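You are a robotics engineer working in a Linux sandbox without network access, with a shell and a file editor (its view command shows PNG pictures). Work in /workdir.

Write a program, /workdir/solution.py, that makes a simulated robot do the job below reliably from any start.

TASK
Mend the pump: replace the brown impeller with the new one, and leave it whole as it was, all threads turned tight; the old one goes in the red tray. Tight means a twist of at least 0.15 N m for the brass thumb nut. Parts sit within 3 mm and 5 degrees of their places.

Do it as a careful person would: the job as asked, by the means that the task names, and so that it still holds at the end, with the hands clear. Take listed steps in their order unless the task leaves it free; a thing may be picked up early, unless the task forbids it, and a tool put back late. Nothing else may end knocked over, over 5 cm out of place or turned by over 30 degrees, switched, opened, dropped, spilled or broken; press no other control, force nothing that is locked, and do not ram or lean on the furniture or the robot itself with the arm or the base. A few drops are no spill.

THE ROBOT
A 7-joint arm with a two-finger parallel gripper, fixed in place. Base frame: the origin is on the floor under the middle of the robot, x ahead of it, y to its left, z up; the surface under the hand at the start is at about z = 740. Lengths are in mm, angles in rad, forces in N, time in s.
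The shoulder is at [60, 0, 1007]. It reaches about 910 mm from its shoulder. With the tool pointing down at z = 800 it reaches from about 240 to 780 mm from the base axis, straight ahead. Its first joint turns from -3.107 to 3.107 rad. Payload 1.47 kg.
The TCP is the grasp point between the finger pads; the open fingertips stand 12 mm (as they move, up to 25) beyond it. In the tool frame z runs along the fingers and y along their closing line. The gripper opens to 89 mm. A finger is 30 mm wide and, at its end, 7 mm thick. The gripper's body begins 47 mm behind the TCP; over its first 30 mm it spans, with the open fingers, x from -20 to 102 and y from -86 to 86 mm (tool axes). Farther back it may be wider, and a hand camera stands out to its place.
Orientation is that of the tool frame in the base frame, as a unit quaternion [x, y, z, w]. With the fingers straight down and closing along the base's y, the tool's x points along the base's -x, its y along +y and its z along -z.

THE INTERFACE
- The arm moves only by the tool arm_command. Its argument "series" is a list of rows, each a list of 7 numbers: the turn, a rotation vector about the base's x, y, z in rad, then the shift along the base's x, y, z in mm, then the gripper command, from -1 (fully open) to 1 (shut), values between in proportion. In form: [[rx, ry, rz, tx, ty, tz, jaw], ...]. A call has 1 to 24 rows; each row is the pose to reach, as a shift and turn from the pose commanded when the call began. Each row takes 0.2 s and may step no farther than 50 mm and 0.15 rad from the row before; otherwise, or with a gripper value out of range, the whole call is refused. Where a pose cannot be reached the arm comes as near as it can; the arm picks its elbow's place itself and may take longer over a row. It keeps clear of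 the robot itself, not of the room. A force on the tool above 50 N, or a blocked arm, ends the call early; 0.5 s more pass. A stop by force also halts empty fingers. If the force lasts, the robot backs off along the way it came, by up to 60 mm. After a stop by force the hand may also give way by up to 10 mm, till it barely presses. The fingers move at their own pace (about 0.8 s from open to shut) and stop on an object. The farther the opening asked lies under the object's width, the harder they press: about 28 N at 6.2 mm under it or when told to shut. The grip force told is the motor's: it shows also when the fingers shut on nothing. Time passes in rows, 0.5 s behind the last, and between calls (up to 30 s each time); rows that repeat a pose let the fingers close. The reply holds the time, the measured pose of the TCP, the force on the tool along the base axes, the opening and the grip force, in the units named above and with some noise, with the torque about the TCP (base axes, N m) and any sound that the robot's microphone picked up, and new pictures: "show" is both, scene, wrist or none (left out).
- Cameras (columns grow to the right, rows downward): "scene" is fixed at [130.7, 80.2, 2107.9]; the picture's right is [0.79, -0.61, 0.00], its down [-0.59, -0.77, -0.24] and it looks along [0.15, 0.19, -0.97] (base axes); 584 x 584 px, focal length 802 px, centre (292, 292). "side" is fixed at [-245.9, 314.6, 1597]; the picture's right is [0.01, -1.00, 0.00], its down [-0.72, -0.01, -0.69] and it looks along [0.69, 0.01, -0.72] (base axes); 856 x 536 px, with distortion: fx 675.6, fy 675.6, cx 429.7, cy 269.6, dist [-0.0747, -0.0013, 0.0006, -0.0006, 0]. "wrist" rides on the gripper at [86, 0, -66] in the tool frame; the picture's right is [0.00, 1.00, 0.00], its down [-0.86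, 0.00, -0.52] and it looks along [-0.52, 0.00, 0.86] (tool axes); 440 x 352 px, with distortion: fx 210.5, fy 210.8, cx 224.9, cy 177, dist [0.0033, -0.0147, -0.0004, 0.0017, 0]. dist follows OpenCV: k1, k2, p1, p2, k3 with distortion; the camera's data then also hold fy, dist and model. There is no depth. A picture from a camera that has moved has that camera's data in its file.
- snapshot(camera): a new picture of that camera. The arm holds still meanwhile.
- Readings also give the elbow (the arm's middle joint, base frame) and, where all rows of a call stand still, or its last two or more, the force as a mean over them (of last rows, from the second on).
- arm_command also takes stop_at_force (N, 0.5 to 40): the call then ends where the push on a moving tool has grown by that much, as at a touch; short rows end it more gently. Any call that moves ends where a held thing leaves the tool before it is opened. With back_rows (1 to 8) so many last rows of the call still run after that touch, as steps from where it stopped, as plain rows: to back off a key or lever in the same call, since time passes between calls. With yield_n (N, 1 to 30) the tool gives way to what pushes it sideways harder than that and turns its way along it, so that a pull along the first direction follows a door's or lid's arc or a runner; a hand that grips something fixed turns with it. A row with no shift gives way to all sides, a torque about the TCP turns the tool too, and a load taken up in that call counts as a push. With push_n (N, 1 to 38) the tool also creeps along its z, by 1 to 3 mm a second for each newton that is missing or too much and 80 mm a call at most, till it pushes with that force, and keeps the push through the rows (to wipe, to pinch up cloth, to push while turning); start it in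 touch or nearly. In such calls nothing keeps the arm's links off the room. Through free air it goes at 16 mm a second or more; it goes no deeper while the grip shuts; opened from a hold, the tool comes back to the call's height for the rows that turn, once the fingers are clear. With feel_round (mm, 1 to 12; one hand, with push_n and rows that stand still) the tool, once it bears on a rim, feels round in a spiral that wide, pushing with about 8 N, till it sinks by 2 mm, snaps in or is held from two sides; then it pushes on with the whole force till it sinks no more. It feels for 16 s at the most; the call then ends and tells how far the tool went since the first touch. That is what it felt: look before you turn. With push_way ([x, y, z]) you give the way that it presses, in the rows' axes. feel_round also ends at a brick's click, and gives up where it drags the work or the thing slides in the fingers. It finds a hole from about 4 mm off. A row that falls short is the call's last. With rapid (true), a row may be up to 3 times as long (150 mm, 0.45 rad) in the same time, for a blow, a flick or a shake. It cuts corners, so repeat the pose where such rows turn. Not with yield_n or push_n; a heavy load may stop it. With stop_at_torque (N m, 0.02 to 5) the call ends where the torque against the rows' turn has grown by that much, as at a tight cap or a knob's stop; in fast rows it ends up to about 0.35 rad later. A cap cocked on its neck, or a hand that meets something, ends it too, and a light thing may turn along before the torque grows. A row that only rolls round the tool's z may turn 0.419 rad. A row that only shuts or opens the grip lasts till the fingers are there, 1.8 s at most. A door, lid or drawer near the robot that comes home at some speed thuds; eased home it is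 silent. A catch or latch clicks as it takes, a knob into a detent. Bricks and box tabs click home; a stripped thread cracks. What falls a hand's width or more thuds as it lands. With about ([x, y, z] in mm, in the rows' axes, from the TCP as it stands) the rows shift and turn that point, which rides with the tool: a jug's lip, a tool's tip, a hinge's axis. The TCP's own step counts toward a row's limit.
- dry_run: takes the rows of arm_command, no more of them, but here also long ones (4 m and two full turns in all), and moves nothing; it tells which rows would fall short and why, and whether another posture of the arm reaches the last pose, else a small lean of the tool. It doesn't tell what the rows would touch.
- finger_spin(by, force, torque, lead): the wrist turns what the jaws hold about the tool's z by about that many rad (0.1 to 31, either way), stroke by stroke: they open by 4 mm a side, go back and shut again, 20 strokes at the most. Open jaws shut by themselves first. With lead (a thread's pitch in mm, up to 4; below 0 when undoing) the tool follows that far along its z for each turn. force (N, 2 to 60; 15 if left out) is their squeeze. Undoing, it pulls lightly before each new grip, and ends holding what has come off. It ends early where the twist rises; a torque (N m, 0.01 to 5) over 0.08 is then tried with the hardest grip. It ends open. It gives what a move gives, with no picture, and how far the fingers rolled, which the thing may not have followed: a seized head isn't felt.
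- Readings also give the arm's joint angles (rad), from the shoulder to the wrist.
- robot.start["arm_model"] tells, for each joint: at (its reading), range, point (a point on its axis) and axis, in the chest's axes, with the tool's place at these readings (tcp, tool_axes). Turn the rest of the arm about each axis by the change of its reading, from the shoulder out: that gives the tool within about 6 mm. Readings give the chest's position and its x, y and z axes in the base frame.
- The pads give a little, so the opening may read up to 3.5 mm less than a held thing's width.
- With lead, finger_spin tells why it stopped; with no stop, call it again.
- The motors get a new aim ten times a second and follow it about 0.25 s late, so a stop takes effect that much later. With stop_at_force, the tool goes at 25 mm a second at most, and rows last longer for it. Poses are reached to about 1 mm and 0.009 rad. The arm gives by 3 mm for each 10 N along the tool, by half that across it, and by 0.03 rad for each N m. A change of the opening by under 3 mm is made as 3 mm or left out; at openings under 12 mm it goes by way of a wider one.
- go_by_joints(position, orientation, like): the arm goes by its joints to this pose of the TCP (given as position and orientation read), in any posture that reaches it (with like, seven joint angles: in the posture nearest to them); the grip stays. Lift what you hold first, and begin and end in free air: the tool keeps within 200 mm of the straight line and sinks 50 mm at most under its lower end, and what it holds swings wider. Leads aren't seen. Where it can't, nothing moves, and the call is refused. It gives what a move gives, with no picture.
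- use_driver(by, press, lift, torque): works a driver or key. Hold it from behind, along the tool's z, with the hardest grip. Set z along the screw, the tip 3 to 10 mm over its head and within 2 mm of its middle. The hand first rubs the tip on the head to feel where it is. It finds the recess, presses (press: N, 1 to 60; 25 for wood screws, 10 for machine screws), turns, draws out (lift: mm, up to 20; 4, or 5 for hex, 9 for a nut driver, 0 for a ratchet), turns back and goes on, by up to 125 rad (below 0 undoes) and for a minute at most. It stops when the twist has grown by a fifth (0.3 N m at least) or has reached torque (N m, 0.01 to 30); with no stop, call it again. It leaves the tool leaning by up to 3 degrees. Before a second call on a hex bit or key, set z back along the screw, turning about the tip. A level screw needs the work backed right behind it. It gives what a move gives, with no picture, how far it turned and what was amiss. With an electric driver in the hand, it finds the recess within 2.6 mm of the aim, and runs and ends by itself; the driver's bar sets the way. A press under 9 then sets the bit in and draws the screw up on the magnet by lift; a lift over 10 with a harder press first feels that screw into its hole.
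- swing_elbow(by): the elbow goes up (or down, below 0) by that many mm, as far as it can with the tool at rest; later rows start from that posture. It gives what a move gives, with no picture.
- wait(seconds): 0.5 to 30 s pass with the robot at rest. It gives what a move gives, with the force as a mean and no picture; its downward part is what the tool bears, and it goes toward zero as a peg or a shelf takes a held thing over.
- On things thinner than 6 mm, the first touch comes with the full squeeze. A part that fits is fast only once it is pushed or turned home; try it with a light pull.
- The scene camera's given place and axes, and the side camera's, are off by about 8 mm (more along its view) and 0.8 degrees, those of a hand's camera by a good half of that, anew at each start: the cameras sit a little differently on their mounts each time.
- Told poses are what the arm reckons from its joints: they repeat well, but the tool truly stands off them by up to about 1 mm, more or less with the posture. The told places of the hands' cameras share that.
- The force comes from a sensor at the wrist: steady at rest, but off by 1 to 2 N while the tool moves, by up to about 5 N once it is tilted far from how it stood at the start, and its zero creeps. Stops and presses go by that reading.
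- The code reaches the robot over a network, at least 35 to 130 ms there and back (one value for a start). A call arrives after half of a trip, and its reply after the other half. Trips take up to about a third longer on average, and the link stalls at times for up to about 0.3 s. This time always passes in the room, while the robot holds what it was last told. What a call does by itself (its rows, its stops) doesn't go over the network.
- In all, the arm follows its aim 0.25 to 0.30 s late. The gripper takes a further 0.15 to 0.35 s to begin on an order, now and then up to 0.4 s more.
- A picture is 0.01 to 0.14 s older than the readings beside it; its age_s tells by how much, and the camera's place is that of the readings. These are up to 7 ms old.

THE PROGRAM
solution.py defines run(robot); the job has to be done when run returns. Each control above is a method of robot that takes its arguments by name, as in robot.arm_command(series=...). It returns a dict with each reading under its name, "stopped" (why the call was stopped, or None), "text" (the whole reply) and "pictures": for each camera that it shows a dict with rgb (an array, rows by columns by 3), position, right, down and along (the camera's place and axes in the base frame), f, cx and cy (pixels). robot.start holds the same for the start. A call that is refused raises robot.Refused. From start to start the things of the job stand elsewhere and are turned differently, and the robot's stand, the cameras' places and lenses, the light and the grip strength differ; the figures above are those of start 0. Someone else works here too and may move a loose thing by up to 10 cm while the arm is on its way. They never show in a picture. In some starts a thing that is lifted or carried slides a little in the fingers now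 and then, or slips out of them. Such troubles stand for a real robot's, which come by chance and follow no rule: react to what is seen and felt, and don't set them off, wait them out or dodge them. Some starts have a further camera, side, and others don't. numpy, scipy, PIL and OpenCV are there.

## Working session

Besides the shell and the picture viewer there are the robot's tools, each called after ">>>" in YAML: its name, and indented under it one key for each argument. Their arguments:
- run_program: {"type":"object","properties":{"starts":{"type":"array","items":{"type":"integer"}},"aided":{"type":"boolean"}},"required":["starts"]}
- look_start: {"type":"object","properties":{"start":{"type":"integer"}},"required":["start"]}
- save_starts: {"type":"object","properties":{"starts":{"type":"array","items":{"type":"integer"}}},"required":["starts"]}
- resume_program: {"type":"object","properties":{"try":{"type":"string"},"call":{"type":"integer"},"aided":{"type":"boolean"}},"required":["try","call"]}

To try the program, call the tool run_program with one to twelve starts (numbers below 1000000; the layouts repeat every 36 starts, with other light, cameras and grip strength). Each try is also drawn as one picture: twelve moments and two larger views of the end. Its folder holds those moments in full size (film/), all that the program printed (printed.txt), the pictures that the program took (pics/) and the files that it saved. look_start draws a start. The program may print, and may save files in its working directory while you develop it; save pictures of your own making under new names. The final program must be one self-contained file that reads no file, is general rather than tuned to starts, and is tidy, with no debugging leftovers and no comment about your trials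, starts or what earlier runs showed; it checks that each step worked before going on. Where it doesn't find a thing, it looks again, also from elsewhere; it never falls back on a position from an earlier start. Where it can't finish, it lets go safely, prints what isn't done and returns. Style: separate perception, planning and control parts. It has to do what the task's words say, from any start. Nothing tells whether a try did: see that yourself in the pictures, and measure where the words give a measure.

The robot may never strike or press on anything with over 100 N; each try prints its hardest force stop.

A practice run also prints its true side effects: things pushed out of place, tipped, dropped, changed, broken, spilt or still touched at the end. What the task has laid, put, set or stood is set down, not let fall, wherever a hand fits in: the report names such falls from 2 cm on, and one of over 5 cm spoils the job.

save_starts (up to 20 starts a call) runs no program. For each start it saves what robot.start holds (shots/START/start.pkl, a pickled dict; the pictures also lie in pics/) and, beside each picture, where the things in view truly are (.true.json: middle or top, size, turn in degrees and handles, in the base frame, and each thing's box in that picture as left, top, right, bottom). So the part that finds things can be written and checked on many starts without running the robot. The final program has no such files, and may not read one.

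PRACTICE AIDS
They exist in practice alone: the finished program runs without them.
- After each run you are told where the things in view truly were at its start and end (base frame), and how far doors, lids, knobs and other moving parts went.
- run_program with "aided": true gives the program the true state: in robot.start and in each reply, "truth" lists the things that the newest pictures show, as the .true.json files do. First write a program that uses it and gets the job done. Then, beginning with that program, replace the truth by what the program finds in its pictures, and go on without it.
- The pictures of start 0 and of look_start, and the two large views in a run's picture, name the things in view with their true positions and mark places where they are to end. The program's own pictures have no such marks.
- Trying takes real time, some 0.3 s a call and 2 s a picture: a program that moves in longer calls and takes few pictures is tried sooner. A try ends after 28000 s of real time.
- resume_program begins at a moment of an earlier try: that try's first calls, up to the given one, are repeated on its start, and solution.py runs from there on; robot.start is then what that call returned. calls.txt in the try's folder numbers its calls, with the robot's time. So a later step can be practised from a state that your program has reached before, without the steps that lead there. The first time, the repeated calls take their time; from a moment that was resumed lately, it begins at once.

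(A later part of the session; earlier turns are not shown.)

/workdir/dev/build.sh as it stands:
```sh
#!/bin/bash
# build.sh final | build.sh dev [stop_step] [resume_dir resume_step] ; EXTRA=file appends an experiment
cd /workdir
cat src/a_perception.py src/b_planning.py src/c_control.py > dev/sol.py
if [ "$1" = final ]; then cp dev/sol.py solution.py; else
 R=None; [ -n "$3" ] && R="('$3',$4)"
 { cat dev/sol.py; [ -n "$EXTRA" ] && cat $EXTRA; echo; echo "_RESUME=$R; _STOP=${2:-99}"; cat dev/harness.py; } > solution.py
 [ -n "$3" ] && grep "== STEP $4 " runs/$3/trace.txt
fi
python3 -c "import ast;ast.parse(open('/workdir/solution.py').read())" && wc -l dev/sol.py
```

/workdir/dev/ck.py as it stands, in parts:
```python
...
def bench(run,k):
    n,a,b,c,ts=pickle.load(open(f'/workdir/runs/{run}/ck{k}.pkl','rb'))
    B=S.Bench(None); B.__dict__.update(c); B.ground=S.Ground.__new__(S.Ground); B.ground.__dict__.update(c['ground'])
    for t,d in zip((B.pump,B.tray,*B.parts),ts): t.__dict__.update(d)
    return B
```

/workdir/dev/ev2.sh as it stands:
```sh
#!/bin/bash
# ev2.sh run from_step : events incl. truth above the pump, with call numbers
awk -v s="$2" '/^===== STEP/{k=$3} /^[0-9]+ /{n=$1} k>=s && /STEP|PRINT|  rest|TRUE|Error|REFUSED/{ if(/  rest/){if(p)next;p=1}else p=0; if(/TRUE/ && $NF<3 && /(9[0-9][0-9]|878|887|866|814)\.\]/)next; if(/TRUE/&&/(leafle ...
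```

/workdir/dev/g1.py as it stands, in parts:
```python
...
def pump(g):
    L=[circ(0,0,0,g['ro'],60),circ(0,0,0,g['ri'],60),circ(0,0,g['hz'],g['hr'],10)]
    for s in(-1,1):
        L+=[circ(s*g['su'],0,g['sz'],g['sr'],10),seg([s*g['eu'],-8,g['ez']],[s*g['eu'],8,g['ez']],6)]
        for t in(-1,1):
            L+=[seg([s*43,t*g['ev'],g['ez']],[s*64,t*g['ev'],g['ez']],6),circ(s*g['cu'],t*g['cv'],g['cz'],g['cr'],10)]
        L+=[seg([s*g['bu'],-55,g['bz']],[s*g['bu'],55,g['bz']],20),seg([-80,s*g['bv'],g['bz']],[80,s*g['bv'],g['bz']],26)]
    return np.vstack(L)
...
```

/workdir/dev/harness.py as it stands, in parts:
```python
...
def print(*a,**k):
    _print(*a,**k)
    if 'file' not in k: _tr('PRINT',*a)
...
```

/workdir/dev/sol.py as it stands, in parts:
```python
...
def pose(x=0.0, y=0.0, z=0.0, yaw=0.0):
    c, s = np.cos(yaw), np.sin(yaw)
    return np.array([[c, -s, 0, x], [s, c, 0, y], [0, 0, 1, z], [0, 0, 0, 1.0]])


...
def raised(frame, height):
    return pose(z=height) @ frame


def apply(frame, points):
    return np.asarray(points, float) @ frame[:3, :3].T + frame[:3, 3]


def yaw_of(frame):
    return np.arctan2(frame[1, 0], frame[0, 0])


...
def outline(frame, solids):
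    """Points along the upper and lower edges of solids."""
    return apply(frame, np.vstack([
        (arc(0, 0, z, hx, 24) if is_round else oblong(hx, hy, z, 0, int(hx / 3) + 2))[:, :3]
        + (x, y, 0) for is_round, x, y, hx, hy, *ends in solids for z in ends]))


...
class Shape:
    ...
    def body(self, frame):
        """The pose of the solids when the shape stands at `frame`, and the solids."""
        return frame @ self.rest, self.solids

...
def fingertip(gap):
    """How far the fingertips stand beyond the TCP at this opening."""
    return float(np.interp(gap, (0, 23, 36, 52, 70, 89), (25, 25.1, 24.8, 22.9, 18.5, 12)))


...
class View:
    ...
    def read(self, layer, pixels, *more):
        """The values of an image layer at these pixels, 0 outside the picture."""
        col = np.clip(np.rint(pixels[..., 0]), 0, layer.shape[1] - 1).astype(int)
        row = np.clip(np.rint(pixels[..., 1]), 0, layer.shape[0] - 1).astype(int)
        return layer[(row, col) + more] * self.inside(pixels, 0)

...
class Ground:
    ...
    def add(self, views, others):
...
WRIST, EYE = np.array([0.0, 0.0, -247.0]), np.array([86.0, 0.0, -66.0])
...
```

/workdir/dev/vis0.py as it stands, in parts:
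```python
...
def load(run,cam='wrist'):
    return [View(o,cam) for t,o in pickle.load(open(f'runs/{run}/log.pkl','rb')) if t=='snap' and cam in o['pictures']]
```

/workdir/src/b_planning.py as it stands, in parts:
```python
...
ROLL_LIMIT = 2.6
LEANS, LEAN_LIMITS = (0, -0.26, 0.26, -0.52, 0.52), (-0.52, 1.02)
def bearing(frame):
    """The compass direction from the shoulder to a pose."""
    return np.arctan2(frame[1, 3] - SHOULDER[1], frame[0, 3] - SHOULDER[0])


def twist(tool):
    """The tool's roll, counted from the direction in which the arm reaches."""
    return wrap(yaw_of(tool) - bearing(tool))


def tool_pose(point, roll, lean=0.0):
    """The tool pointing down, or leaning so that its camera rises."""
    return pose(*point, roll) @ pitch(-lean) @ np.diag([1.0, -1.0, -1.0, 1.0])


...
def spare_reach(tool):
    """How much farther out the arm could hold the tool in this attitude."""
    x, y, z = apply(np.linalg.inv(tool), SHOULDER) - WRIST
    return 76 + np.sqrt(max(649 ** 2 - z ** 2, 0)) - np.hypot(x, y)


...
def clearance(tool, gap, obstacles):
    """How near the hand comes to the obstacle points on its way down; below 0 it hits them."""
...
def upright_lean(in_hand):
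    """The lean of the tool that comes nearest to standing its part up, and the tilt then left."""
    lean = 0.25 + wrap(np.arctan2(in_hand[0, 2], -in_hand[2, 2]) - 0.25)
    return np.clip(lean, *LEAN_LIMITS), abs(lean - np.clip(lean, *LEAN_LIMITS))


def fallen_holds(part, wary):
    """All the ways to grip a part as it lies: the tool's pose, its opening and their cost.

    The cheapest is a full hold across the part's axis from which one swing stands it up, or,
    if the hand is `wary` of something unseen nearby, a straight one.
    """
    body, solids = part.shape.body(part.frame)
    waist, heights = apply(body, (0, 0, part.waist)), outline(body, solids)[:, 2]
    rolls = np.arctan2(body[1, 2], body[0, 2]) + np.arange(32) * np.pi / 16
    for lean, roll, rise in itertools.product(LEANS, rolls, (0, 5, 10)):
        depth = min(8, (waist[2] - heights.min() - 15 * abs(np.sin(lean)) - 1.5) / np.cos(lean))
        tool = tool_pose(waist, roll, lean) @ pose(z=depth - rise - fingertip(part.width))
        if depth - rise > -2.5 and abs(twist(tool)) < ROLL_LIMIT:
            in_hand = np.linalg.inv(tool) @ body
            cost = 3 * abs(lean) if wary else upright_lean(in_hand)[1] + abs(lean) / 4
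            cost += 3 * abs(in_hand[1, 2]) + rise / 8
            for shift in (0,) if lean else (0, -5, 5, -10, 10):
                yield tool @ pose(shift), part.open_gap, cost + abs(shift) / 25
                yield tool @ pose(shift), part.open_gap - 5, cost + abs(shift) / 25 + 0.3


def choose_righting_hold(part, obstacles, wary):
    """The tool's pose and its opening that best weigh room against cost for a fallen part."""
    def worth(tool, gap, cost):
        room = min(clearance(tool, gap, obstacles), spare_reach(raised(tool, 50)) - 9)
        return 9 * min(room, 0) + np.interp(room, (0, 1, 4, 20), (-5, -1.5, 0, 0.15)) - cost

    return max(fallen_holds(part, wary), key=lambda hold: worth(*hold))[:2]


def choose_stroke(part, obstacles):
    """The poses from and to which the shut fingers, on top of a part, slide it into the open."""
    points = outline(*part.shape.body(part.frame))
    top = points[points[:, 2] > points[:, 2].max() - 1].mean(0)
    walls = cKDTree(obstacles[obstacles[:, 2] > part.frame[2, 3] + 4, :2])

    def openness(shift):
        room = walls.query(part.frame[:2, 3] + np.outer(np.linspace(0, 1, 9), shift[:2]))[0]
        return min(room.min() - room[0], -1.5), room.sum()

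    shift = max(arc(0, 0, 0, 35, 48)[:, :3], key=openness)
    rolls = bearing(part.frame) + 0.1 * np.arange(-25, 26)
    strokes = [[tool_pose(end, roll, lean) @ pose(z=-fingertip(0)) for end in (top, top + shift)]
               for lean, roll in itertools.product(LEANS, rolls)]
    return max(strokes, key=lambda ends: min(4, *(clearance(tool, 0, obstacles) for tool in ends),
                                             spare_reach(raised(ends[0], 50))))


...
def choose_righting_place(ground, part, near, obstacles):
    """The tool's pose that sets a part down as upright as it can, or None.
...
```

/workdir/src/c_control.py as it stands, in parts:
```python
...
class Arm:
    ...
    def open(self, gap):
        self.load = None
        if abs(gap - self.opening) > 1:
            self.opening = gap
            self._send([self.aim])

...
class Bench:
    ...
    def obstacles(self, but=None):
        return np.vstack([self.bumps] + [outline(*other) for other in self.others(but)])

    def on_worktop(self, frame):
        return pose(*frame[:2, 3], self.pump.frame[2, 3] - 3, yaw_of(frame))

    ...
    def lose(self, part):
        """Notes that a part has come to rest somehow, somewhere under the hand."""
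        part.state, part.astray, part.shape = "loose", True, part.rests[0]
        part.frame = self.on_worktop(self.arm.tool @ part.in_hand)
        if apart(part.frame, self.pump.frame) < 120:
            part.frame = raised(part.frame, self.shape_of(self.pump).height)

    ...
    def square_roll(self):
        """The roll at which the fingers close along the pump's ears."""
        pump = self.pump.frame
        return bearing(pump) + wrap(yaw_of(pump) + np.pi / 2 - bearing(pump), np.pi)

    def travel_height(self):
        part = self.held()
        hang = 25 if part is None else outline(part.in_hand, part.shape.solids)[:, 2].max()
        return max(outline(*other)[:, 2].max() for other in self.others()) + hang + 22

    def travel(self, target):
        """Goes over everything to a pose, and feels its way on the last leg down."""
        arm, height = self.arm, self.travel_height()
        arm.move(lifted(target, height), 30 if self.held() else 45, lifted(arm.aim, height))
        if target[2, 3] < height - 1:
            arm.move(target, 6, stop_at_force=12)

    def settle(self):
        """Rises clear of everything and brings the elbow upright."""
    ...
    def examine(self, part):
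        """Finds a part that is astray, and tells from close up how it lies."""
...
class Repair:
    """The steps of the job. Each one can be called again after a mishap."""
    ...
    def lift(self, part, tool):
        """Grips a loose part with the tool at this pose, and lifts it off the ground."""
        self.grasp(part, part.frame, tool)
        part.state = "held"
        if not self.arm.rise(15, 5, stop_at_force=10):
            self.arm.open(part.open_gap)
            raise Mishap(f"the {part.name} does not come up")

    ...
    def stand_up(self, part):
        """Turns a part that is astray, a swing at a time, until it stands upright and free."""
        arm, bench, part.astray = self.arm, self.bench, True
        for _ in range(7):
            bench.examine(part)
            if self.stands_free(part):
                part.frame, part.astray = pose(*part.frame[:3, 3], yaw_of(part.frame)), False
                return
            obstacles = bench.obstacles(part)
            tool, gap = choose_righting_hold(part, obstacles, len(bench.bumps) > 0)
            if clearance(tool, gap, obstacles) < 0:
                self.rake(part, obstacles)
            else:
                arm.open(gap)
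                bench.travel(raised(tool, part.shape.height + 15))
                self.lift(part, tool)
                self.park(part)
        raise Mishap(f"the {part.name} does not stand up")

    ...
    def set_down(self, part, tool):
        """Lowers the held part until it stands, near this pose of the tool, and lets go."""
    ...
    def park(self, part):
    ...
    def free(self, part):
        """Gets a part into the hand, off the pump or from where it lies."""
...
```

```bash
cd /workdir; python3 - <<'E'
p='src/b_planning.py'; s=open(p).read()
s=s.replace('''        if depth - rise > -2.5 and abs(twist(tool)) < ROLL_LIMIT:
''','''        if depth - rise > max(-2.5, waist[2] + 4.5 - heights.max()) and abs(twist(tool)) < ROLL_LIMIT:
''')
a=s.index('    body, solids = part.shape.body(part.frame)\n    waist, heights'); b=s.index('def choose_stroke')
s=s[:a]+'''    body, solids = part.shape.body(part.frame)
    waist = apply(body, (0, 0, part.waist))
    heights = outline(body, solids)[:, 2] - waist[2]
    rolls = np.arctan2(body[1, 2], body[0, 2]) + np.arange(32) * np.pi / 16
    for lean, roll, rise in itertools.product(LEANS, rolls, (0, 3, 6, 10)):
        depth = min(8, (-heights.min() - 15 * abs(np.sin(lean)) - 1.5) / np.cos(lean)) - rise
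        tool = tool_pose(waist, roll, lean) @ pose(z=depth - fingertip(part.width))
        if depth > max(-2.5, 4.5 - heights.max()) and abs(twist(tool)) < ROLL_LIMIT:
            in_hand = np.linalg.inv(tool) @ body
            cost = 3 * abs(lean) if wary else upright_lean(in_hand)[1] + abs(lean) / 4
            cost += 3 * abs(in_hand[1, 2]) + rise / 8
            for shift in (0,) if lean else (0, -5, 5, -10, 10):
                yield tool @ pose(shift), part.open_gap, cost + abs(shift) / 25
                yield tool @ pose(shift), part.open_gap - 5, cost + abs(shift) / 25 + 0.3


def choose_righting_hold(part, obstacles, wary):
    """The tool's pose and its opening that best weigh room against cost for a fallen part."""
    def worth(tool, gap, cost):
        room = min(clearance(tool, gap, obstacles), spare_reach(raised(tool, 50)) - 9)
        return 9 * min(room - 1, 0) + np.interp(room, (1, 4, 20), (-1.5, 0, 0.15)) - cost

    return max(fallen_holds(part, wary), key=lambda hold: worth(*hold))[:2]


'''+s[b:]
open(p,'w').write(s)
p='src/c_control.py'; s=open(p).read()
s=s.replace("if clearance(tool, gap, obstacles) < 0:","if clearance(tool, gap, obstacles) < 0.8:")
open(p,'w').write(s)
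E
cat src/a_perception.py src/b_planning.py src/c_control.py > dev/sol.py; sed -i 's/if c<0:/if c<0.8:/' dev/fh.py; python3 dev/fh.py 028_start23 | cut -c1-160 | sed 's/ih=\[[^]]*\]//' | grep -v open
```

```text
tray in pump [180.5  56.8   2.3] -0.26602466245634165
by red wall      k=0 w=0 lean=0 tw=0.1 gap=36 room=4.2 tip=4.0  ay=0.00 left=0.00 0.2s 
by red wall      k=0 w=1 lean=0 tw=0.1 gap=36 room=4.2 tip=4.0  ay=0.00 left=0.00 0.2s 
channel          k=0 w=0 lean=0 tw=-1.6 gap=36 room=-0.1 tip=4.0  ay=0.00 left=0.00 0.2s RAKE [-2.4 34.9] lean=0 room=0.9
red corner       k=0 w=0 lean=0 tw=-0.6 gap=31 room=-3.0 tip=4.0  ay=0.00 left=0.00 0.2s RAKE [-15.4 -31.4] lean=15 room=4.7
by base          k=0 w=0 lean=30 tw=2.6 gap=31 room=-1.4 tip=9.0  ay=0.00 left=0.00 0.2s RAKE [  2.4 -34.9] lean=30 room=4.8
on base          k=0 w=0 lean=30 tw=2.4 gap=36 room=2.1 tip=9.0  ay=-0.00 left=0.00 0.2s 
by red wall      k=1 w=0 lean=0 tw=0.1 gap=36 room=4.1 tip=4.0  ay=0.73 left=0.00 0.3s 
by red wall      k=1 w=1 lean=0 tw=0.1 gap=36 room=4.2 tip=4.0  ay=0.00 left=0.00 0.2s 
channel          k=1 w=0 lean=0 tw=-1.6 gap=36 room=0.4 tip=14.0  ay=-0.79 left=0.00 0.3s RAKE [-2.4 34.9] lean=0 room=2.7
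red corner       k=1 w=0 lean=0 tw=-0.7 gap=36 room=0.2 tip=14.0  ay=0.15 left=0.00 0.2s RAKE [-15.4 -31.4] lean=15 room=4.8
by base          k=1 w=0 lean=30 tw=2.6 gap=31 room=1.3 tip=11.6  ay=-0.73 left=0.46 0.3s 
on base          k=1 w=0 lean=30 tw=-2.5 gap=36 room=2.2 tip=11.6  ay=-0.56 left=0.00 0.3s 
by red wall      k=2 w=0 lean=0 tw=0.1 gap=36 room=3.5 tip=3.3  ay=0.92 left=0.55 0.2s 
by red wall      k=2 w=1 lean=0 tw=0.1 gap=36 room=3.5 tip=3.3  ay=0.00 left=0.55 0.2s 
channel          k=2 w=0 lean=0 tw=-1.6 gap=36 room=0.4 tip=13.3  ay=-1.00 left=0.34 0.3s RAKE [-2.4 34.9] lean=0 room=2.6
red corner       k=2 w=0 lean=0 tw=-0.7 gap=36 room=-0.5 tip=13.3  ay=0.20 left=0.55 0.2s RAKE [-15.4 -31.4] lean=15 room=5.0
by base          k=2 w=0 lean=30 tw=2.6 gap=31 room=1.4 tip=11.6  ay=-0.92 left=1.57 0.3s 
on base          k=2 w=0 lean=30 tw=-2.5 gap=36 room=2.6 tip=11.6  ay=-0.71 left=0.03 0.3s 
by red wall      k=3 w=0 lean=0 tw=0.0 gap=36 room=4.3 tip=4.6  ay=0.00 left=2.12 0.1s 
by red wall      k=3 w=1 lean=0 tw=0.1 gap=36 room=4.0 tip=1.6  ay=0.00 left=2.12 0.1s 
channel          k=3 w=0 lean=0 tw=-1.6 gap=36 room=-0.0 tip=4.6  ay=-0.00 left=2.12 0.1s RAKE [-2.4 34.9] lean=0 room=0.9
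red corner       k=3 w=0 lean=0 tw=-0.7 gap=31 room=-4.0 tip=1.6  ay=0.00 left=2.12 0.1s RAKE [-15.4 -31.4] lean=15 room=4.7
by base          k=3 w=0 lean=15 tw=2.6 gap=36 room=-5.6 tip=5.5  ay=-0.00 left=1.86 0.1s RAKE [  2.4 -34.9] lean=30 room=4.8
on base          k=3 w=0 lean=15 tw=2.6 gap=36 room=-6.8 tip=5.5  ay=-0.00 left=1.86 0.1s RAKE [  2.4 -34.9] lean=30 room=4.1
```

```bash
cd /workdir; python3 - <<'E'
import json,glob
f=sorted(glob.glob('shots/0/pics/*scene*.true.json') or glob.glob('shots/*/pics/*scene*.true.json'))[0]
d=json.load(open(f))
for t in (d if isinstance(d,list) else d.get('things',d)):
    print({k:v for k,v in t.items() if k in('name','centre','size','yaw','top')})
E
```

```text
{'name': 'grey pump cover', 'centre': [322.0, 463.0, 878.0], 'size': [134.0, 78.0, 24.0], 'yaw': -45.0}
{'name': 'new impeller', 'centre': [341.0, 200.0, 755.0], 'size': [54.0, 54.0, 31.0], 'yaw': -6.0}
{'name': 'brass thumb nut', 'centre': [282.0, 503.0, 878.0], 'size': [23.0, 23.0, 15.0], 'yaw': -45.0}
{'name': 'brass thumb nut', 'centre': [361.0, 424.0, 878.0], 'size': [23.0, 23.0, 15.0], 'yaw': -45.0}
{'name': 'black strainer', 'centre': [322.0, 463.0, 887.0], 'size': [52.0, 52.0, 32.0], 'yaw': -45.0}
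{'name': 'pump scrap', 'top': [491.0, 378.0, 750.0], 'size': [124.0, 94.0], 'yaw': -45.0}
```

```bash
cd /workdir; python3 - <<'E'
import json,glob
seen=set()
for f in glob.glob('shots/*/pics/*.true.json'):
    d=json.load(open(f))
    for t in (d if isinstance(d,list) else d.get('things',d)):
        if t['name'] in('grey tray','red tray','pump leaflet') and t['name'] not in seen:
            seen.add(t['name']); print(f,{k:v for k,v in t.items() if k in('name','centre','size','yaw','top')})
E
cat > dev/x_tight.py <<'E'
_rng=np.random.default_rng(int(__import__('time').time()*1000)%100000)
def _where(b,k):
    P,T=b.pump.frame,b.tray.frame; s=lambda:_rng.choice([-1,1]); u=_rng.uniform
    G=P@pose(40,0); hx,hy=_GREY
    c=[T@pose(s()*44,s()*29), T@pose(u(-40,40),-63), P@pose(100,u(25,55)), P@pose(u(-30,30),-72), P@pose(u(-30,30),-55),
       G@pose(hx-20,-hy+20), G@pose(u(-100,100),-hy+19), G@pose(hx-19,-5), P@pose(-98,u(-40,40)), T@pose(u(-30,30),s()*29)]
    return c[k]
def _put(self,k,mode):
    arm,b=self.arm,self.bench; part=b.nuts[0]
    if part.state=='held' and part.astray: self.park(part)
    self.free(part); lean=0
    if mode:
        part.astray=True; self.park(part); b.examine(part)
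        roll=yaw_of(choose_righting_place(b.ground,part,part.frame,b.obstacles(part)))
        w=apply(part.frame,(0,0,part.waist)); tool=tool_pose(w,roll,-0.45)@pose(z=1-fingertip(part.width))
        arm.open(part.open_gap); b.travel(raised(tool,40)); self.lift(part,tool); lean=1.05
        if mode==2:
            b.travel(tool_pose((*tool[:2,3],b.travel_height()),roll)); t=tool_pose((*tool[:2,3],775),roll,1.05)
            self.set_down(part,t); b.examine(part)
            body=part.shape.body(part.frame)[0]; w=apply(body,(0,0,part.waist)); r0=np.arctan2(body[1,2],body[0,2])
            opts=[tool_pose(w,r,-0.45)@pose(z=1-fingertip(part.width)) for r in (r0,r0+np.pi)]
            def after(t): return (tool_pose((0,0,0),0,1.05)@np.linalg.inv(t)@body)[2,2]
            tool=min(opts,key=after)
            if abs(twist(tool))>2.6: tool=max(opts,key=after)
            arm.open(part.open_gap); b.travel(raised(tool,40)); self.lift(part,tool)
    p=_where(b,k); ob=b.obstacles(); best=None
    mid=apply(part.in_hand,(0,0,8))
    for h in range(768,900,5):
        ts=[tool_pose((*p[:2,3],h),bearing(p)+r,lean)@pose(*-mid) for r in np.arange(-2.4,2.41,.2)]
        ts=[t for t in ts if spare_reach(raised(t,40))>10 and (not lean or (abs(twist(t))<1.8 and np.linalg.norm(ob-apply(t,WRIST),axis=1).min()>90 and h>775))]
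        if ts:
            t=max(ts,key=lambda t:clearance(t,36,ob))
            if clearance(t,36,ob)>2: best=t; break
    if best is None: best=tool_pose((*p[:2,3],b.travel_height()),b.square_roll())
    _tr('PRINT put',k,mode,h)
    try: b.travel(best)
    except Mishap: pass
    arm.open(part.open_gap); b.lose(part); part.frame=b.on_worktop(p); b.settle()
def _up(self):
    part=self.bench.nuts[0]
    if part.state=='held' and part.astray: self.park(part)
    self.stand_up(part)
def _steps(self):
    b=self.bench
    out=[("find the pump", self.find_pump),("find the new impeller and the red tray", b.survey, [b.new, b.tray])]
    for i,k in enumerate(_rng2.permutation(10)[:5]):
        out+=[(f"p{i}", self.put, int(k), int(_rng2.choice([0,0,1,2]))),(f"U{i}", self.up)]
    return out
_seed=int(_rng.integers(1e6))
def _steps0(self):
    global _rng2
    _rng2=np.random.default_rng(_seed); return _steps(self)
Repair.put=_put; Repair.up=_up; Repair.steps=_steps0
_rk=Repair.rake
def _rake(self,*a): _tr('PRINT rake'); _rk(self,*a)
Repair.rake=_rake
E
```

```text
shots/39/pics/000_wrist.true.json {'name': 'red tray', 'centre': [527.0, 414.0, 755.0], 'size': [130.0, 100.0, 18.0], 'yaw': -45.0}
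shots/39/pics/000_wrist.true.json {'name': 'grey tray', 'centre': [385.0, 470.0, 747.0], 'size': [440.0, 280.0, 14.0], 'yaw': -45.0}
shots/5/pics/000_wrist.true.json {'name': 'pump leaflet', 'centre': [596.0, 641.0, 873.0], 'size': [420.0, 193.0, 265.0], 'yaw': -43.0}
```

```bash
cd /workdir; sed -i '1a _GREY=(217,137)' dev/x_tight.py; EXTRA=dev/x_tight.py dev/build.sh dev
```

```text
1780 dev/sol.py
```

>>> run_program:
  starts: [1,4,9,14,23,29,34,35]
  aided: true

```text
start 1: the program ran to its end; ended at 1828 s after 669 calls; force stops 0; side effects: none; picture: runs/031_start1/film.png
truly, at the start (base frame, mm): grey pump cover middle [216.0, 569.0, 878.0], turned -45.0 degrees; new impeller middle [293.0, 392.0, 761.0], turned -45.0 degrees; brass thumb nut middle [176.0, 609.0, 878.0], turned -45.0 degrees; brass thumb nut middle [255.0, 530.0, 878.0], turned -45.0 degrees; black strainer middle [216.0, 569.0, 887.0], turned -45.0 degrees; pump scrap top [385.0, 484.0, 750.0], turned -45.0 degrees; red tray middle [385.0, 484.0, 755.0], turned -45.0 degrees; blue cooler pump middle [222.0, 576.0, 814.0], turned -45.0 degrees; grey tray middle [244.0, 541.0, 747.0], turned -45.0 degrees; pump leaflet middle [463.0, 738.0, 873.0], turned -51.0 degrees
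truly, at the end (base frame, mm): grey pump cover middle [214.0, 571.0, 878.0], turned -45.0 degrees; new impeller middle [293.0, 393.0, 761.0], turned -45.0 degrees; brass thumb nut middle [174.0, 611.0, 878.0], turned -45.0 degrees; brass thumb nut middle [556.0, 425.0, 747.0], turned 128.0 degrees; black strainer middle [213.0, 572.0, 889.0], turned -33.0 degrees; pump scrap top [385.0, 484.0, 750.0], turned -45.0 degrees; red tray middle [385.0, 484.0, 755.0], turned -45.0 degrees; pump leaflet middle [463.0, 738.0, 873.0], turned -51.0 degrees; grey tray middle [244.0, 541.0, 747.0], turned -45.0 degrees; blue cooler pump middle [220.0, 578.0, 814.0], turned -45.0 degrees

start 4: the program ran to its end; ended at 1388 s after 505 calls; force stops 0; side effects: none; picture: runs/031_start4/film.png
truly, at the start (base frame, mm): grey pump cover middle [357.0, 569.0, 878.0], turned -45.0 degrees; new impeller middle [400.0, 378.0, 761.0], turned 16.0 degrees; brass thumb nut middle [317.0, 609.0, 878.0], turned -45.0 degrees; brass thumb nut middle [397.0, 530.0, 878.0], turned -45.0 degrees; black strainer middle [357.0, 569.0, 887.0], turned -45.0 degrees; pump scrap top [513.0, 475.0, 750.0], turned 57.0 degrees; blue cooler pump middle [363.0, 576.0, 814.0], turned -45.0 degrees; grey tray middle [385.0, 541.0, 747.0], turned -45.0 degrees; red tray middle [513.0, 475.0, 755.0], turned 57.0 degrees
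truly, at the end (base frame, mm): grey pump cover middle [355.0, 571.0, 878.0], turned -45.0 degrees; new impeller middle [400.0, 378.0, 761.0], turned 16.0 degrees; brass thumb nut middle [315.0, 611.0, 878.0], turned -45.0 degrees; brass thumb nut middle [601.0, 303.0, 747.0], turned -68.0 degrees; black strainer middle [355.0, 571.0, 889.0], turned -52.0 degrees; pump scrap top [513.0, 475.0, 750.0], turned 57.0 degrees; red tray middle [513.0, 475.0, 755.0], turned 57.0 degrees; grey tray middle [385.0, 541.0, 747.0], turned -45.0 degrees; blue cooler pump middle [361.0, 577.0, 814.0], turned -45.0 degrees
While trying to U1: the part slipped out of the fingers.
While trying to U1: the part slipped out of the fingers.

start 9: the program ran to its end; ended at 188 s after 140 calls; force stops 0; side effects: none; picture: runs/031_start9/film.png
truly, at the start (base frame, mm): grey pump cover middle [286.0, 569.0, 878.0], turned -45.0 degrees; new impeller middle [331.0, 375.0, 761.0], turned -138.0 degrees; brass thumb nut middle [247.0, 609.0, 878.0], turned -45.0 degrees; brass thumb nut middle [326.0, 530.0, 878.0], turned -45.0 degrees; black strainer middle [286.0, 569.0, 887.0], turned -45.0 degrees; pump scrap top [424.0, 472.0, 750.0], turned -45.0 degrees
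truly, at the end (base frame, mm): grey pump cover middle [286.0, 570.0, 878.0], turned -45.0 degrees; new impeller middle [331.0, 375.0, 761.0], turned -138.0 degrees; brass thumb nut middle [247.0, 609.0, 878.0], turned -45.0 degrees; brass thumb nut middle [326.0, 530.0, 878.0], turned -45.0 degrees; black strainer middle [286.0, 570.0, 887.0], turned -42.0 degrees; pump scrap top [424.0, 472.0, 750.0], turned -45.0 degrees; blue cooler pump middle [293.0, 576.0, 814.0], turned -45.0 degrees; grey tray middle [315.0, 541.0, 747.0], turned -45.0 degrees; red tray middle [424.0, 472.0, 755.0], turned -45.0 degrees; pump leaflet middle [551.0, 766.0, 873.0], turned -46.0 degrees
While trying to p0: the hand met something on its way.
While trying to p0: the hand met something on its way.
While trying to p0: the hand met something on its way.
While trying to p0: the hand met something on its way.
While trying to p0: the hand met something on its way.
While trying to p0: the hand met something on its way.
While trying to p0: the hand met something on its way.
While trying to p0: the hand met something on its way.
While trying to p0: the hand met something on its way.
While trying to p0: the hand met something on its way.
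Not done: p0; U0; p1; U1; p2; U2; p3; U3; p4; U4

start 14: the program ran to its end; ended at 183 s after 136 calls; force stops 0; side effects: pump strainer is still touched; picture: runs/031_start14/film.png
truly, at the start (base frame, mm): grey pump cover middle [392.0, 605.0, 878.0], turned -45.0 degrees; new impeller middle [503.0, 426.0, 761.0], turned 121.0 degrees; brass thumb nut middle [353.0, 644.0, 878.0], turned -45.0 degrees; brass thumb nut middle [432.0, 565.0, 878.0], turned -45.0 degrees; black strainer middle [392.0, 605.0, 887.0], turned -45.0 degrees; pump scrap top [562.0, 520.0, 750.0], turned -45.0 degrees
truly, at the end (base frame, mm): grey pump cover middle [393.0, 605.0, 878.0], turned -45.0 degrees; new impeller middle [503.0, 426.0, 761.0], turned 121.0 degrees; brass thumb nut middle [353.0, 644.0, 878.0], turned -45.0 degrees; brass thumb nut middle [432.0, 565.0, 878.0], turned -45.0 degrees; black strainer middle [380.0, 582.0, 955.0], turned -44.0 degrees; brown impeller middle [393.0, 605.0, 866.0], turned -45.0 degrees; pump scrap top [562.0, 520.0, 750.0], turned -45.0 degrees; blue cooler pump middle [399.0, 611.0, 814.0], turned -45.0 degrees; grey tray middle [421.0, 576.0, 747.0], turned -45.0 degrees; red tray middle [562.0, 520.0, 755.0], turned -45.0 degrees; pump leaflet middle [634.0, 782.0, 873.0], turned -51.0 degrees
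While trying to p0: the hand met something on its way.
While trying to p0: the hand met something on its way.
While trying to p0: the hand met something on its way.
While trying to p0: the hand met something on its way.
While trying to p0: the hand met something on its way.
While trying to p0: the hand met something on its way.
While trying to p0: the hand met something on its way.
While trying to p0: the hand met something on its way.
While trying to p0: the hand met something on its way.
While trying to p0: the hand met something on its way.
Not done: p0; U0; p1; U1; p2; U2; p3; U3; p4; U4

start 23: the program ran to its end; ended at 351 s after 161 calls; force stops 0; side effects: none; picture: runs/031_start23/film.png
truly, at the start (base frame, mm): grey pump cover middle [428.0, 499.0, 878.0], turned -45.0 degrees; new impeller middle [491.0, 300.0, 761.0], turned 27.0 degrees; brass thumb nut middle [388.0, 538.0, 878.0], turned -45.0 degrees; brass thumb nut middle [467.0, 459.0, 878.0], turned -45.0 degrees; black strainer middle [428.0, 499.0, 887.0], turned -45.0 degrees; pump scrap top [598.0, 414.0, 750.0], turned -45.0 degrees
truly, at the end (base frame, mm): grey pump cover middle [424.0, 511.0, 878.0], turned -43.0 degrees; new impeller middle [490.0, 300.0, 761.0], turned 27.0 degrees; brass thumb nut middle [383.0, 549.0, 878.0], turned -44.0 degrees; brass thumb nut middle [464.0, 472.0, 883.0], turned 135.0 degrees; black strainer middle [424.0, 511.0, 887.0], turned -41.0 degrees; pump scrap top [597.0, 414.0, 750.0], turned -45.0 degrees; blue cooler pump middle [430.0, 517.0, 814.0], turned -44.0 degrees; grey tray middle [456.0, 471.0, 747.0], turned -45.0 degrees; red tray middle [597.0, 414.0, 755.0], turned -45.0 degrees; pump leaflet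 middle [666.0, 711.0, 873.0], turned -49.0 degrees
While trying to p0: the hand met something on its way.
While trying to p0: the hand met something on its way.
While trying to p0: the hand met something on its way.
While trying to p0: the fingers met something on their way to the thumb nut.
While trying to p0: the fingers met something on their way to the thumb nut.
While trying to p0: the fingers closed to 11.2 mm, not on the part.
While trying to p0: the fingers met something on their way to the thumb nut.
While trying to p0: the fingers met something on their way to the thumb nut.
While trying to p0: the fingers met something on their way to the thumb nut.
While trying to p0: the fingers met something on their way to the thumb nut.
Not done: p0; U0; p1; U1; p2; U2; p3; U3; p4; U4

start 29: the program ran to its end; ended at 2616 s after 982 calls; force stops 0; side effects: none; picture: runs/031_start29/film.png
truly, at the start (base frame, mm): grey pump cover middle [286.0, 569.0, 878.0], turned -45.0 degrees; new impeller middle [153.0, 621.0, 761.0], turned -137.0 degrees; brass thumb nut middle [247.0, 609.0, 878.0], turned -45.0 degrees; brass thumb nut middle [326.0, 530.0, 878.0], turned -45.0 degrees; black strainer middle [286.0, 569.0, 887.0], turned -45.0 degrees; pump scrap top [456.0, 484.0, 750.0], turned -45.0 degrees; blue cooler pump middle [293.0, 576.0, 814.0], turned -45.0 degrees; red tray middle [456.0, 484.0, 755.0], turned -45.0 degrees; grey tray middle [315.0, 541.0, 747.0], turned -45.0 degrees
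truly, at the end (base frame, mm): grey pump cover middle [283.0, 572.0, 878.0], turned -45.0 degrees; new impeller middle [152.0, 621.0, 761.0], turned -137.0 degrees; brass thumb nut middle [244.0, 612.0, 878.0], turned -45.0 degrees; brass thumb nut middle [558.0, 342.0, 747.0], turned 28.0 degrees; black strainer middle [283.0, 573.0, 889.0], turned -35.0 degrees; pump scrap top [456.0, 485.0, 750.0], turned -45.0 degrees; red tray middle [456.0, 485.0, 755.0], turned -45.0 degrees; grey tray middle [314.0, 541.0, 747.0], turned -45.0 degrees; blue cooler pump middle [290.0, 579.0, 814.0], turned -45.0 degrees; pump leaflet middle [500.0, 751.0, 873.0], turned -40.0 degrees
While trying to U0: the fingers met something on their way to the thumb nut.
While trying to U2: the part slipped out of the fingers.
While trying to U3: the thumb nut is not where it was.
While trying to U3: the fingers closed to 0.0 mm, not on the part.
While trying to p4: the part slipped out of the fingers.
While trying to U4: the part slipped out of the fingers.

start 34: the program ran to its end; ended at 1724 s after 644 calls; force stops 0; side effects: none; picture: runs/031_start34/film.png
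truly, at the start (base frame, mm): grey pump cover middle [286.0, 499.0, 878.0], turned -45.0 degrees; new impeller middle [376.0, 355.0, 761.0], turned 115.0 degrees; brass thumb nut middle [247.0, 538.0, 878.0], turned -45.0 degrees; brass thumb nut middle [326.0, 459.0, 878.0], turned -45.0 degrees; black strainer middle [286.0, 499.0, 887.0], turned -45.0 degrees; pump scrap top [456.0, 414.0, 750.0], turned -45.0 degrees; red tray middle [456.0, 414.0, 755.0], turned -45.0 degrees
truly, at the end (base frame, mm): grey pump cover middle [290.0, 536.0, 878.0], turned -38.0 degrees; new impeller middle [376.0, 355.0, 761.0], turned 114.0 degrees; brass thumb nut middle [246.0, 570.0, 878.0], turned -38.0 degrees; brass thumb nut middle [481.0, 247.0, 747.0], turned 176.0 degrees; black strainer middle [289.0, 537.0, 887.0], turned -38.0 degrees; pump scrap top [456.0, 414.0, 750.0], turned -45.0 degrees; red tray middle [456.0, 414.0, 755.0], turned -45.0 degrees; grey tray middle [315.0, 470.0, 747.0], turned -45.0 degrees; blue cooler pump middle [295.0, 543.0, 814.0], turned -39.0 degrees
While trying to p0: the hand met something on its way.
While trying to p0: the fingers closed to 10.7 mm, not on the part.
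While trying to U1: the thumb nut is not where it was.

start 35: the program ran to its end; ended at 215 s after 161 calls; force stops 0; side effects: none; picture: runs/031_start35/film.png
truly, at the start (base frame, mm): grey pump cover middle [428.0, 499.0, 878.0], turned -45.0 degrees; new impeller middle [544.0, 313.0, 761.0], turned 36.0 degrees; brass thumb nut middle [388.0, 538.0, 878.0], turned -45.0 degrees; brass thumb nut middle [467.0, 459.0, 878.0], turned -45.0 degrees; black strainer middle [428.0, 499.0, 887.0], turned -45.0 degrees; pump scrap top [598.0, 414.0, 750.0], turned -45.0 degrees
truly, at the end (base frame, mm): grey pump cover middle [425.0, 502.0, 878.0], turned -45.0 degrees; new impeller middle [544.0, 313.0, 761.0], turned 36.0 degrees; brass thumb nut middle [385.0, 542.0, 878.0], turned -45.0 degrees; brass thumb nut middle [465.0, 463.0, 878.0], turned -45.0 degrees; black strainer middle [425.0, 502.0, 889.0], turned -45.0 degrees; pump scrap top [597.0, 414.0, 750.0], turned -45.0 degrees; blue cooler pump middle [431.0, 509.0, 814.0], turned -45.0 degrees; grey tray middle [456.0, 471.0, 747.0], turned -45.0 degrees; red tray middle [597.0, 414.0, 755.0], turned -45.0 degrees; pump leaflet middle [667.0, 702.0, 873.0], turned -51.0 degrees
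While trying to p0: the hand met something on its way.
While trying to p0: the hand met something on its way.
While trying to p0: the fingers met something on their way to the thumb nut.
While trying to p0: the fingers met something on their way to the thumb nut.
While trying to p0: the fingers met something on their way to the thumb nut.
While trying to p0: the hand met something on its way.
While trying to p0: the hand met something on its way.
While trying to p0: the fingers met something on their way to the thumb nut.
While trying to p0: the fingers met something on their way to the thumb nut.
While trying to p0: the fingers met something on their way to the thumb nut.
Not done: p0; U0; p1; U1; p2; U2; p3; U3; p4; U4
```

```bash
cd /workdir; grep -m2 "STOP.*\|PRINT" runs/031_start9/trace.txt | cut -c1-220; grep -B2 -m1 "PRINT While" runs/031_start9/trace.txt | cut -c1-250; for s in 1 4 29 34; do echo "=== $s"; dev/ev2.sh 031_start$s 2 | sed 's/ yaw=[^ ]*//g; s/TRUE nut/T/g; s/PRINT //g; s/rest //g; s/ E=[^ ]*//g' | cut -c1-900; done
```

```text
21 calibrate.touch.rise t=29.8 n=22 p=[286.5,570.8,927.7] r=67.8 tl=0.2 F=[0.1,-0.3,1.0] Tz=-0.01 g=0.0/23.4 q=1.27,-0.10,-0.02 {'stop_at_force': 2.5} STOP stopped in row 19: the force on the tool changed by as much as w
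43 grasp_fitted.grasp.move t=83.0 n=3 p=[326.4,530.3,920.2] r=45.3 tl=0.1 F=[0.4,-0.2,1.0] Tz=0.02 g=36.0/0.1 q=1.25,-0.18,0.26 {'stop_at_force': 8} STOP stopped in row 3: the force on the tool changed by as much as was 
     fit measure_pump t0 [286.29 570.23 745.67] yaw=-45.0 tilt=0.1 e=0.84 c=0.96 sh=0.40 S=0.82 d [-0.13  0.06 -0.03]
43 grasp_fitted.grasp.move t=83.0 n=3 p=[326.4,530.3,920.2] r=45.3 tl=0.1 F=[0.4,-0.2,1.0] Tz=0.02 g=36.0/0.1 q=1.25,-0.18,0.26 {'stop_at_force': 8} STOP stopped in row 3: the force on the tool changed by as much as was asked; the commanded pose now 
PRINT While trying to p0: the hand met something on its way.
=== 1

STEP 2 p0  |56:put 8 0 803
STEP 3 U0  | T [128 668 753] -127.0 180 |76: t180 [128.5 667.9 747.2] tilt=1.2 S=0.6 | T [493 309 934] 152.0 165 | T [496 326 752] 166.0 90 |126: t90 [496.9 325.0 741.2] tilt=0.7 S=0.7 | T [500 335 936] -162.0 60 | T [497 356 747] -154.0 0 |161: t0 [497.9 355.9 740.7] tilt=0.3 S=0.9
STEP 4 p1  |200: t0 [497.4 356.5 740.7] tilt=0.2 S=0.9 | T [491 389 752] -169.0 90 |248: t90 [492.0 389.0 741.3] tilt=0.2 S=0.6 |255:put 0 2 783
STEP 5 U1  | T [375 536 757] 107.0 180 |278: t180 [376.1 536.0 751.5] tilt=0.7 S=0.8 |278:rake |303: t180 [375.0 531 751.3] tilt=0.6 S=0.8 |303:rake | T [377 501 757] 107.0 180 |328: t180 [377.5 501.0 751.6] tilt=0.8 S=0.8 | T [492 312 934] -88.0 165 | T [497 329 752] -13.0 90 |378: t90 [497.8 328.2 741.1] tilt=0.2 S=0.7 | T [501 339 935] 77.0 59 | T [496 360 747] 88.0 0 |413: t0 [497.4 359.2 740.6] tilt=0.3 S=0.9
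STEP 6 p2  |424:put 5 0 768
STEP 7 U2  | T [305 321 753] 150.0 0 |447: t0 [305.5 320.9 746.8] tilt=0.7 S=0.9
STEP 8 p3  | T [383 289 747] -163.0 0 |486: t0 [384.5 288.3 740.5] tilt=0.3 S=0.9 |493:put 7 1 778
STEP 9 U3  | T [370 411 756] -174.0 37 |516: t52 [369.2 414.4 746.1] tilt=20.3 S=0.8 | T [406 323 935] -112.0 39 | T [414 329 747] -118.0 0 |551: t0 [414.5 328.3 740.4] tilt=0.8 S=0.9
STEP 10 p4  |562:put 2 0 773
STEP 11 U4  | T [321 533 753] 152.0 0 |583: t0 [321.7 532.3 746.6] tilt=0.6 S=0.8 |583:rake | T [339 560 753] 152.0 0 |606: t0 [339.6 559.9 746.8 ] tilt=1.0 S=0.9 |606:rake | T [336 598 753] 153.0 0 |629: t0 [336.9 598.0 746.6] tilt=0.2 S=0.9 | T [546 424 934] 129.0 15 | T [556 425 747] 128.0 0 |666: t0 [557.2 424.7 740.7 ] tilt=0.4 S=0.9
STEP 99 draw the hand clear 
=== 4

STEP 2 p0  |56:put 9 0 768
STEP 3 U0  | T [505 508 757] 0.0 0 |79: t0 [505.0 508.1 750.2] tilt=0.6 S=0.9
STEP 4 p1  |89:put 3 0 838
STEP 5 U1  | T [299 478 753] 15.0 180 |110: t180 [299.7 478.5 746.8] tilt=0.1 S=0.8 |119: the part slipped out of the fingers. | T [318 457 753] 1.0 180 |136: t180 [318.1 456.9 746.5] tilt=0.1 S=0.8 |145: the part slipped out of the fingers. | T [334 431 753] 35.0 0 |164: t0 [333.8 430.7 746.2] tilt=0.4 S=0.9
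STEP 6 p2  | T [525 296 747] 75.0 0 |202: t0 [525.7 296.7 740.4] tilt=0.3 S=0.9 |209:put 8 1 778
STEP 7 U2  |244: t0 [525.4 296.2 740.1] tilt=0.2 S=1.0
STEP 8 p3  |255:put 5 0 768
STEP 9 U3  | T [444 321 753] -10.0 0 |278: t0 [444.6 320.7 746.3] tilt=0.4 S=0.9
STEP 10 p4  | T [525 296 747] 20.0 0 |317: t0 [525.8 296.2 740.4] tilt=0.3 S=0.9 | T [529 330 751] -19.0 90 |351: t90 [529.6 330.1 740.5] tilt=1.1 S=0.7 |358:put 1 2 778
STEP 11 U4  | T [467 519 753] -21.0 180 |380: t180 [467.7 519.6 747.2] tilt=0.5 S=0.7 | T [589 263 931] 106.0 180 | T [584 290 747] 135.0 180 |416: t180 [584.4 290.2 741.1 ] tilt=0.5 S=0.8 | T [593 253 934] 48.0 165 | T [593 270 752] 0.0 90 |467: t90 [593.4 269.9 741 ] tilt=0.7 S=0.6 | T [593 284 935] -47.0 61 | T [601 303 747] -68.0 0 |502: t0 [601.5 303.4 740.1] tilt=0.4 S=0.9
STEP 99 draw the hand clear 
=== 29

STEP 2 p0  |56:put 7 0 768
STEP 3 U0  | T [450 398 753] -6.0 0 |79: t0 [450.0 397.8 746.1] tilt=0.2 S=0.9 |84: MET |104: t0 [450.1 397.9 746.3] tilt=0.2 S=0.9 | T [480 318 747] 17.0 0 |139: t0 [479.2 318.3 739.9] tilt=0.4 S=1.0
STEP 4 p1  | T [474 310 747] 49.0 0 |178: t0 [473.8 309.9 740.1] tilt=0.2 S=1.0 |185:put 6 1 778
STEP 5 U1  | T [288 408 753] 48.0 0 |208: t0 [287.5 407.6 746.2] tilt=0.3 S=0.9
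STEP 6 p2  |218:put 8 0 793
STEP 7 U2  | T [217 686 753] -19.0 180 |240: t180 [216.2 686.2 746.8] tilt=0.5 S=0.8 | T [515 286 931] -147.0 163 | T [533 290 752] 105.0 90 |290: t90 [532.5 290.5 740.5] tilt=0.2 S=0.7 |298: the part slipped out of the fingers. | T [516 283 747] 30.0 0 |317: t0 [515.7 283.0 740.1] tilt=0.4 S=1.0
STEP 8 p3  |356: t0 [518.3 282.0 740.1] tilt=0.5 S=1.0 | T [530 313 752] -19.0 90 |404: t90 [529.6 313.4 740.5] tilt=1.3 S=0.7 |411:put 3 2 778
STEP 9 U3  | T [375 330 758] -111.0 90 |432: NW |466: t90 [373.5 326.9 747.7] tilt=17.4 S=0.6 |473: the fingers closed to 0.0 mm, not on the part. | T [364 331 757] -21.0 90 |507: t90 [363.5 330.3 746.3] tilt=0.8 S=0.7 | T [505 266 936] -19.0 90 | T [510 284 747] -62.0 0 |543: t0 [509.5 284.7 740.1] tilt=0.6 S=1.0
STEP 10 p4  |582: t0 [509.5 286.1 740.0] tilt=0.2 S=1.0 |590: the part slipped out of the fingers. |609: t0 [509.9 285.6 740.0] tilt=0.2 S=1.0 | T [520 317 752] -18.0 90 |696: t90 [519.2 316.8 740.9 ] tilt=1.3 S=0.6 |703:put 2 2 778
STEP 11 U4  | T [384 521 753] 42.0 180 |725: t180 [383.5 521.7 746.7] tilt=0.7 S=0.7 |725:rake |748: t180 [385.2 524.0 746.9 ] tilt=0.8 S=0.7 |748:rake | T [387 527 753] 41.0 180 |785: t180 [386.6 527.2 746.9 ] tilt=0.4 S=0.6 |785:rake |808: t180 [389.6 531.9 746.8 ] tilt=0.4 S=0.6 |808:rake | T [404 553 753] 46.0 180 |831: t180 [403.5 553.0 747.0] tilt=0.2 S=0.8 | T [538 289 934] 159.0 165 | T [552 301 752] 161.0 90 |866: t90 [552.0 301.0 740.7] tilt=0.8 S=0.7 |874: the part slipped out of the fingers. |893: t180 [557.1 331.3 740.7] tilt=0.3 S=0.8 | T [547 309 752] -20.0 90 |944: t90 [546.7 308.8 740.9] tilt=0.8 S=0.7 | T [549 319 935] 10.0 61 | T [558 342 747] 28.0 0 |979: t0 [557.3 342.7 740.2] tilt=0.5 S=1.0
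STEP 99 draw the hand clear 
=== 34

STEP 2 p0  |43: the hand met something on its way. |62: the fingers closed to 10.7 mm, not on the part. | T [333 499 882] -19.0 0 |104:put 2 0 768
STEP 3 U0  | T [397 508 753] 67.0 0 |126: t0 [398.2 507.0 745.6] tilt=0.7 S=0.8 | T [574 318 747] 67.0 0 |163: t0 [575.3 316.6 740.0] tilt=0.2 S=1.0
STEP 4 p1  |174:put 3 0 818
STEP 5 U1  | T [230 479 758] -172.0 90 |209: t0 [231.2 477.3 741.1] tilt=0.5 S=0.6 | T [466 240 941] -55.0 90 | T [461 247 752] -55.0 90 | T [519 296 752] -42.0 90 |261: t0 [461.4 244.6 744.2] tilt=18.7 S=0.0 |261: NW |295: t90 [519.5 294.1 740.2] tilt=0.5 S=0.7 | T [548 281 935] 51.0 60 | T [536 300 747] 69.0 0 |330: t0 [536.9 299.2 740 ] tilt=0.2 S=1.0
STEP 6 p2  | T [555 291 747] -17.0 0 |369: t0 [556.1 289.3 739.9] tilt=0.1 S=0.9 |376:put 8 1 778
STEP 7 U2  | T [224 607 756] 9.0 46 |396: t52 [225.5 606.2 745.5] tilt=3.8 S=0.8 | T [479 241 934] -64.0 16 | T [482 250 747] -65.0 0 |431: t0 [482.7 248.5 740.0] tilt=0.2 S=1.0
STEP 8 p3  | T [488 238 747] -46.0 0 |470: t0 [488.2 236.9 739.9] tilt=0.2 S=1.0 |477:put 0 1 783
STEP 9 U3  | T [515 400 760] -128.0 41 |499: t52 [512.9 399.0 750.0] tilt=18.4 S=0.6 |499:rake | T [477 367 762] 56.0 90 |535: t90 [478.6 369.6 750.7] tilt=17.8 S=0.6 | T [536 223 935] -25.0 90 | T [542 237 747] -69.0 0 |570: t0 [543.3 235.2 739.8] tilt=0.3 S=1.0
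STEP 10 p4  |581:put 1 0 773
STEP 11 U4  | T [421 359 753] 148.0 0 |605: t0 [422.3 358.1 746.1] tilt=0.2 S=0.9 | T [481 247 747] 176.0 0 |641: t0 [481.5 245.7 739.7] tilt=0.0 S=1.0
STEP 99 draw the hand clear 
```

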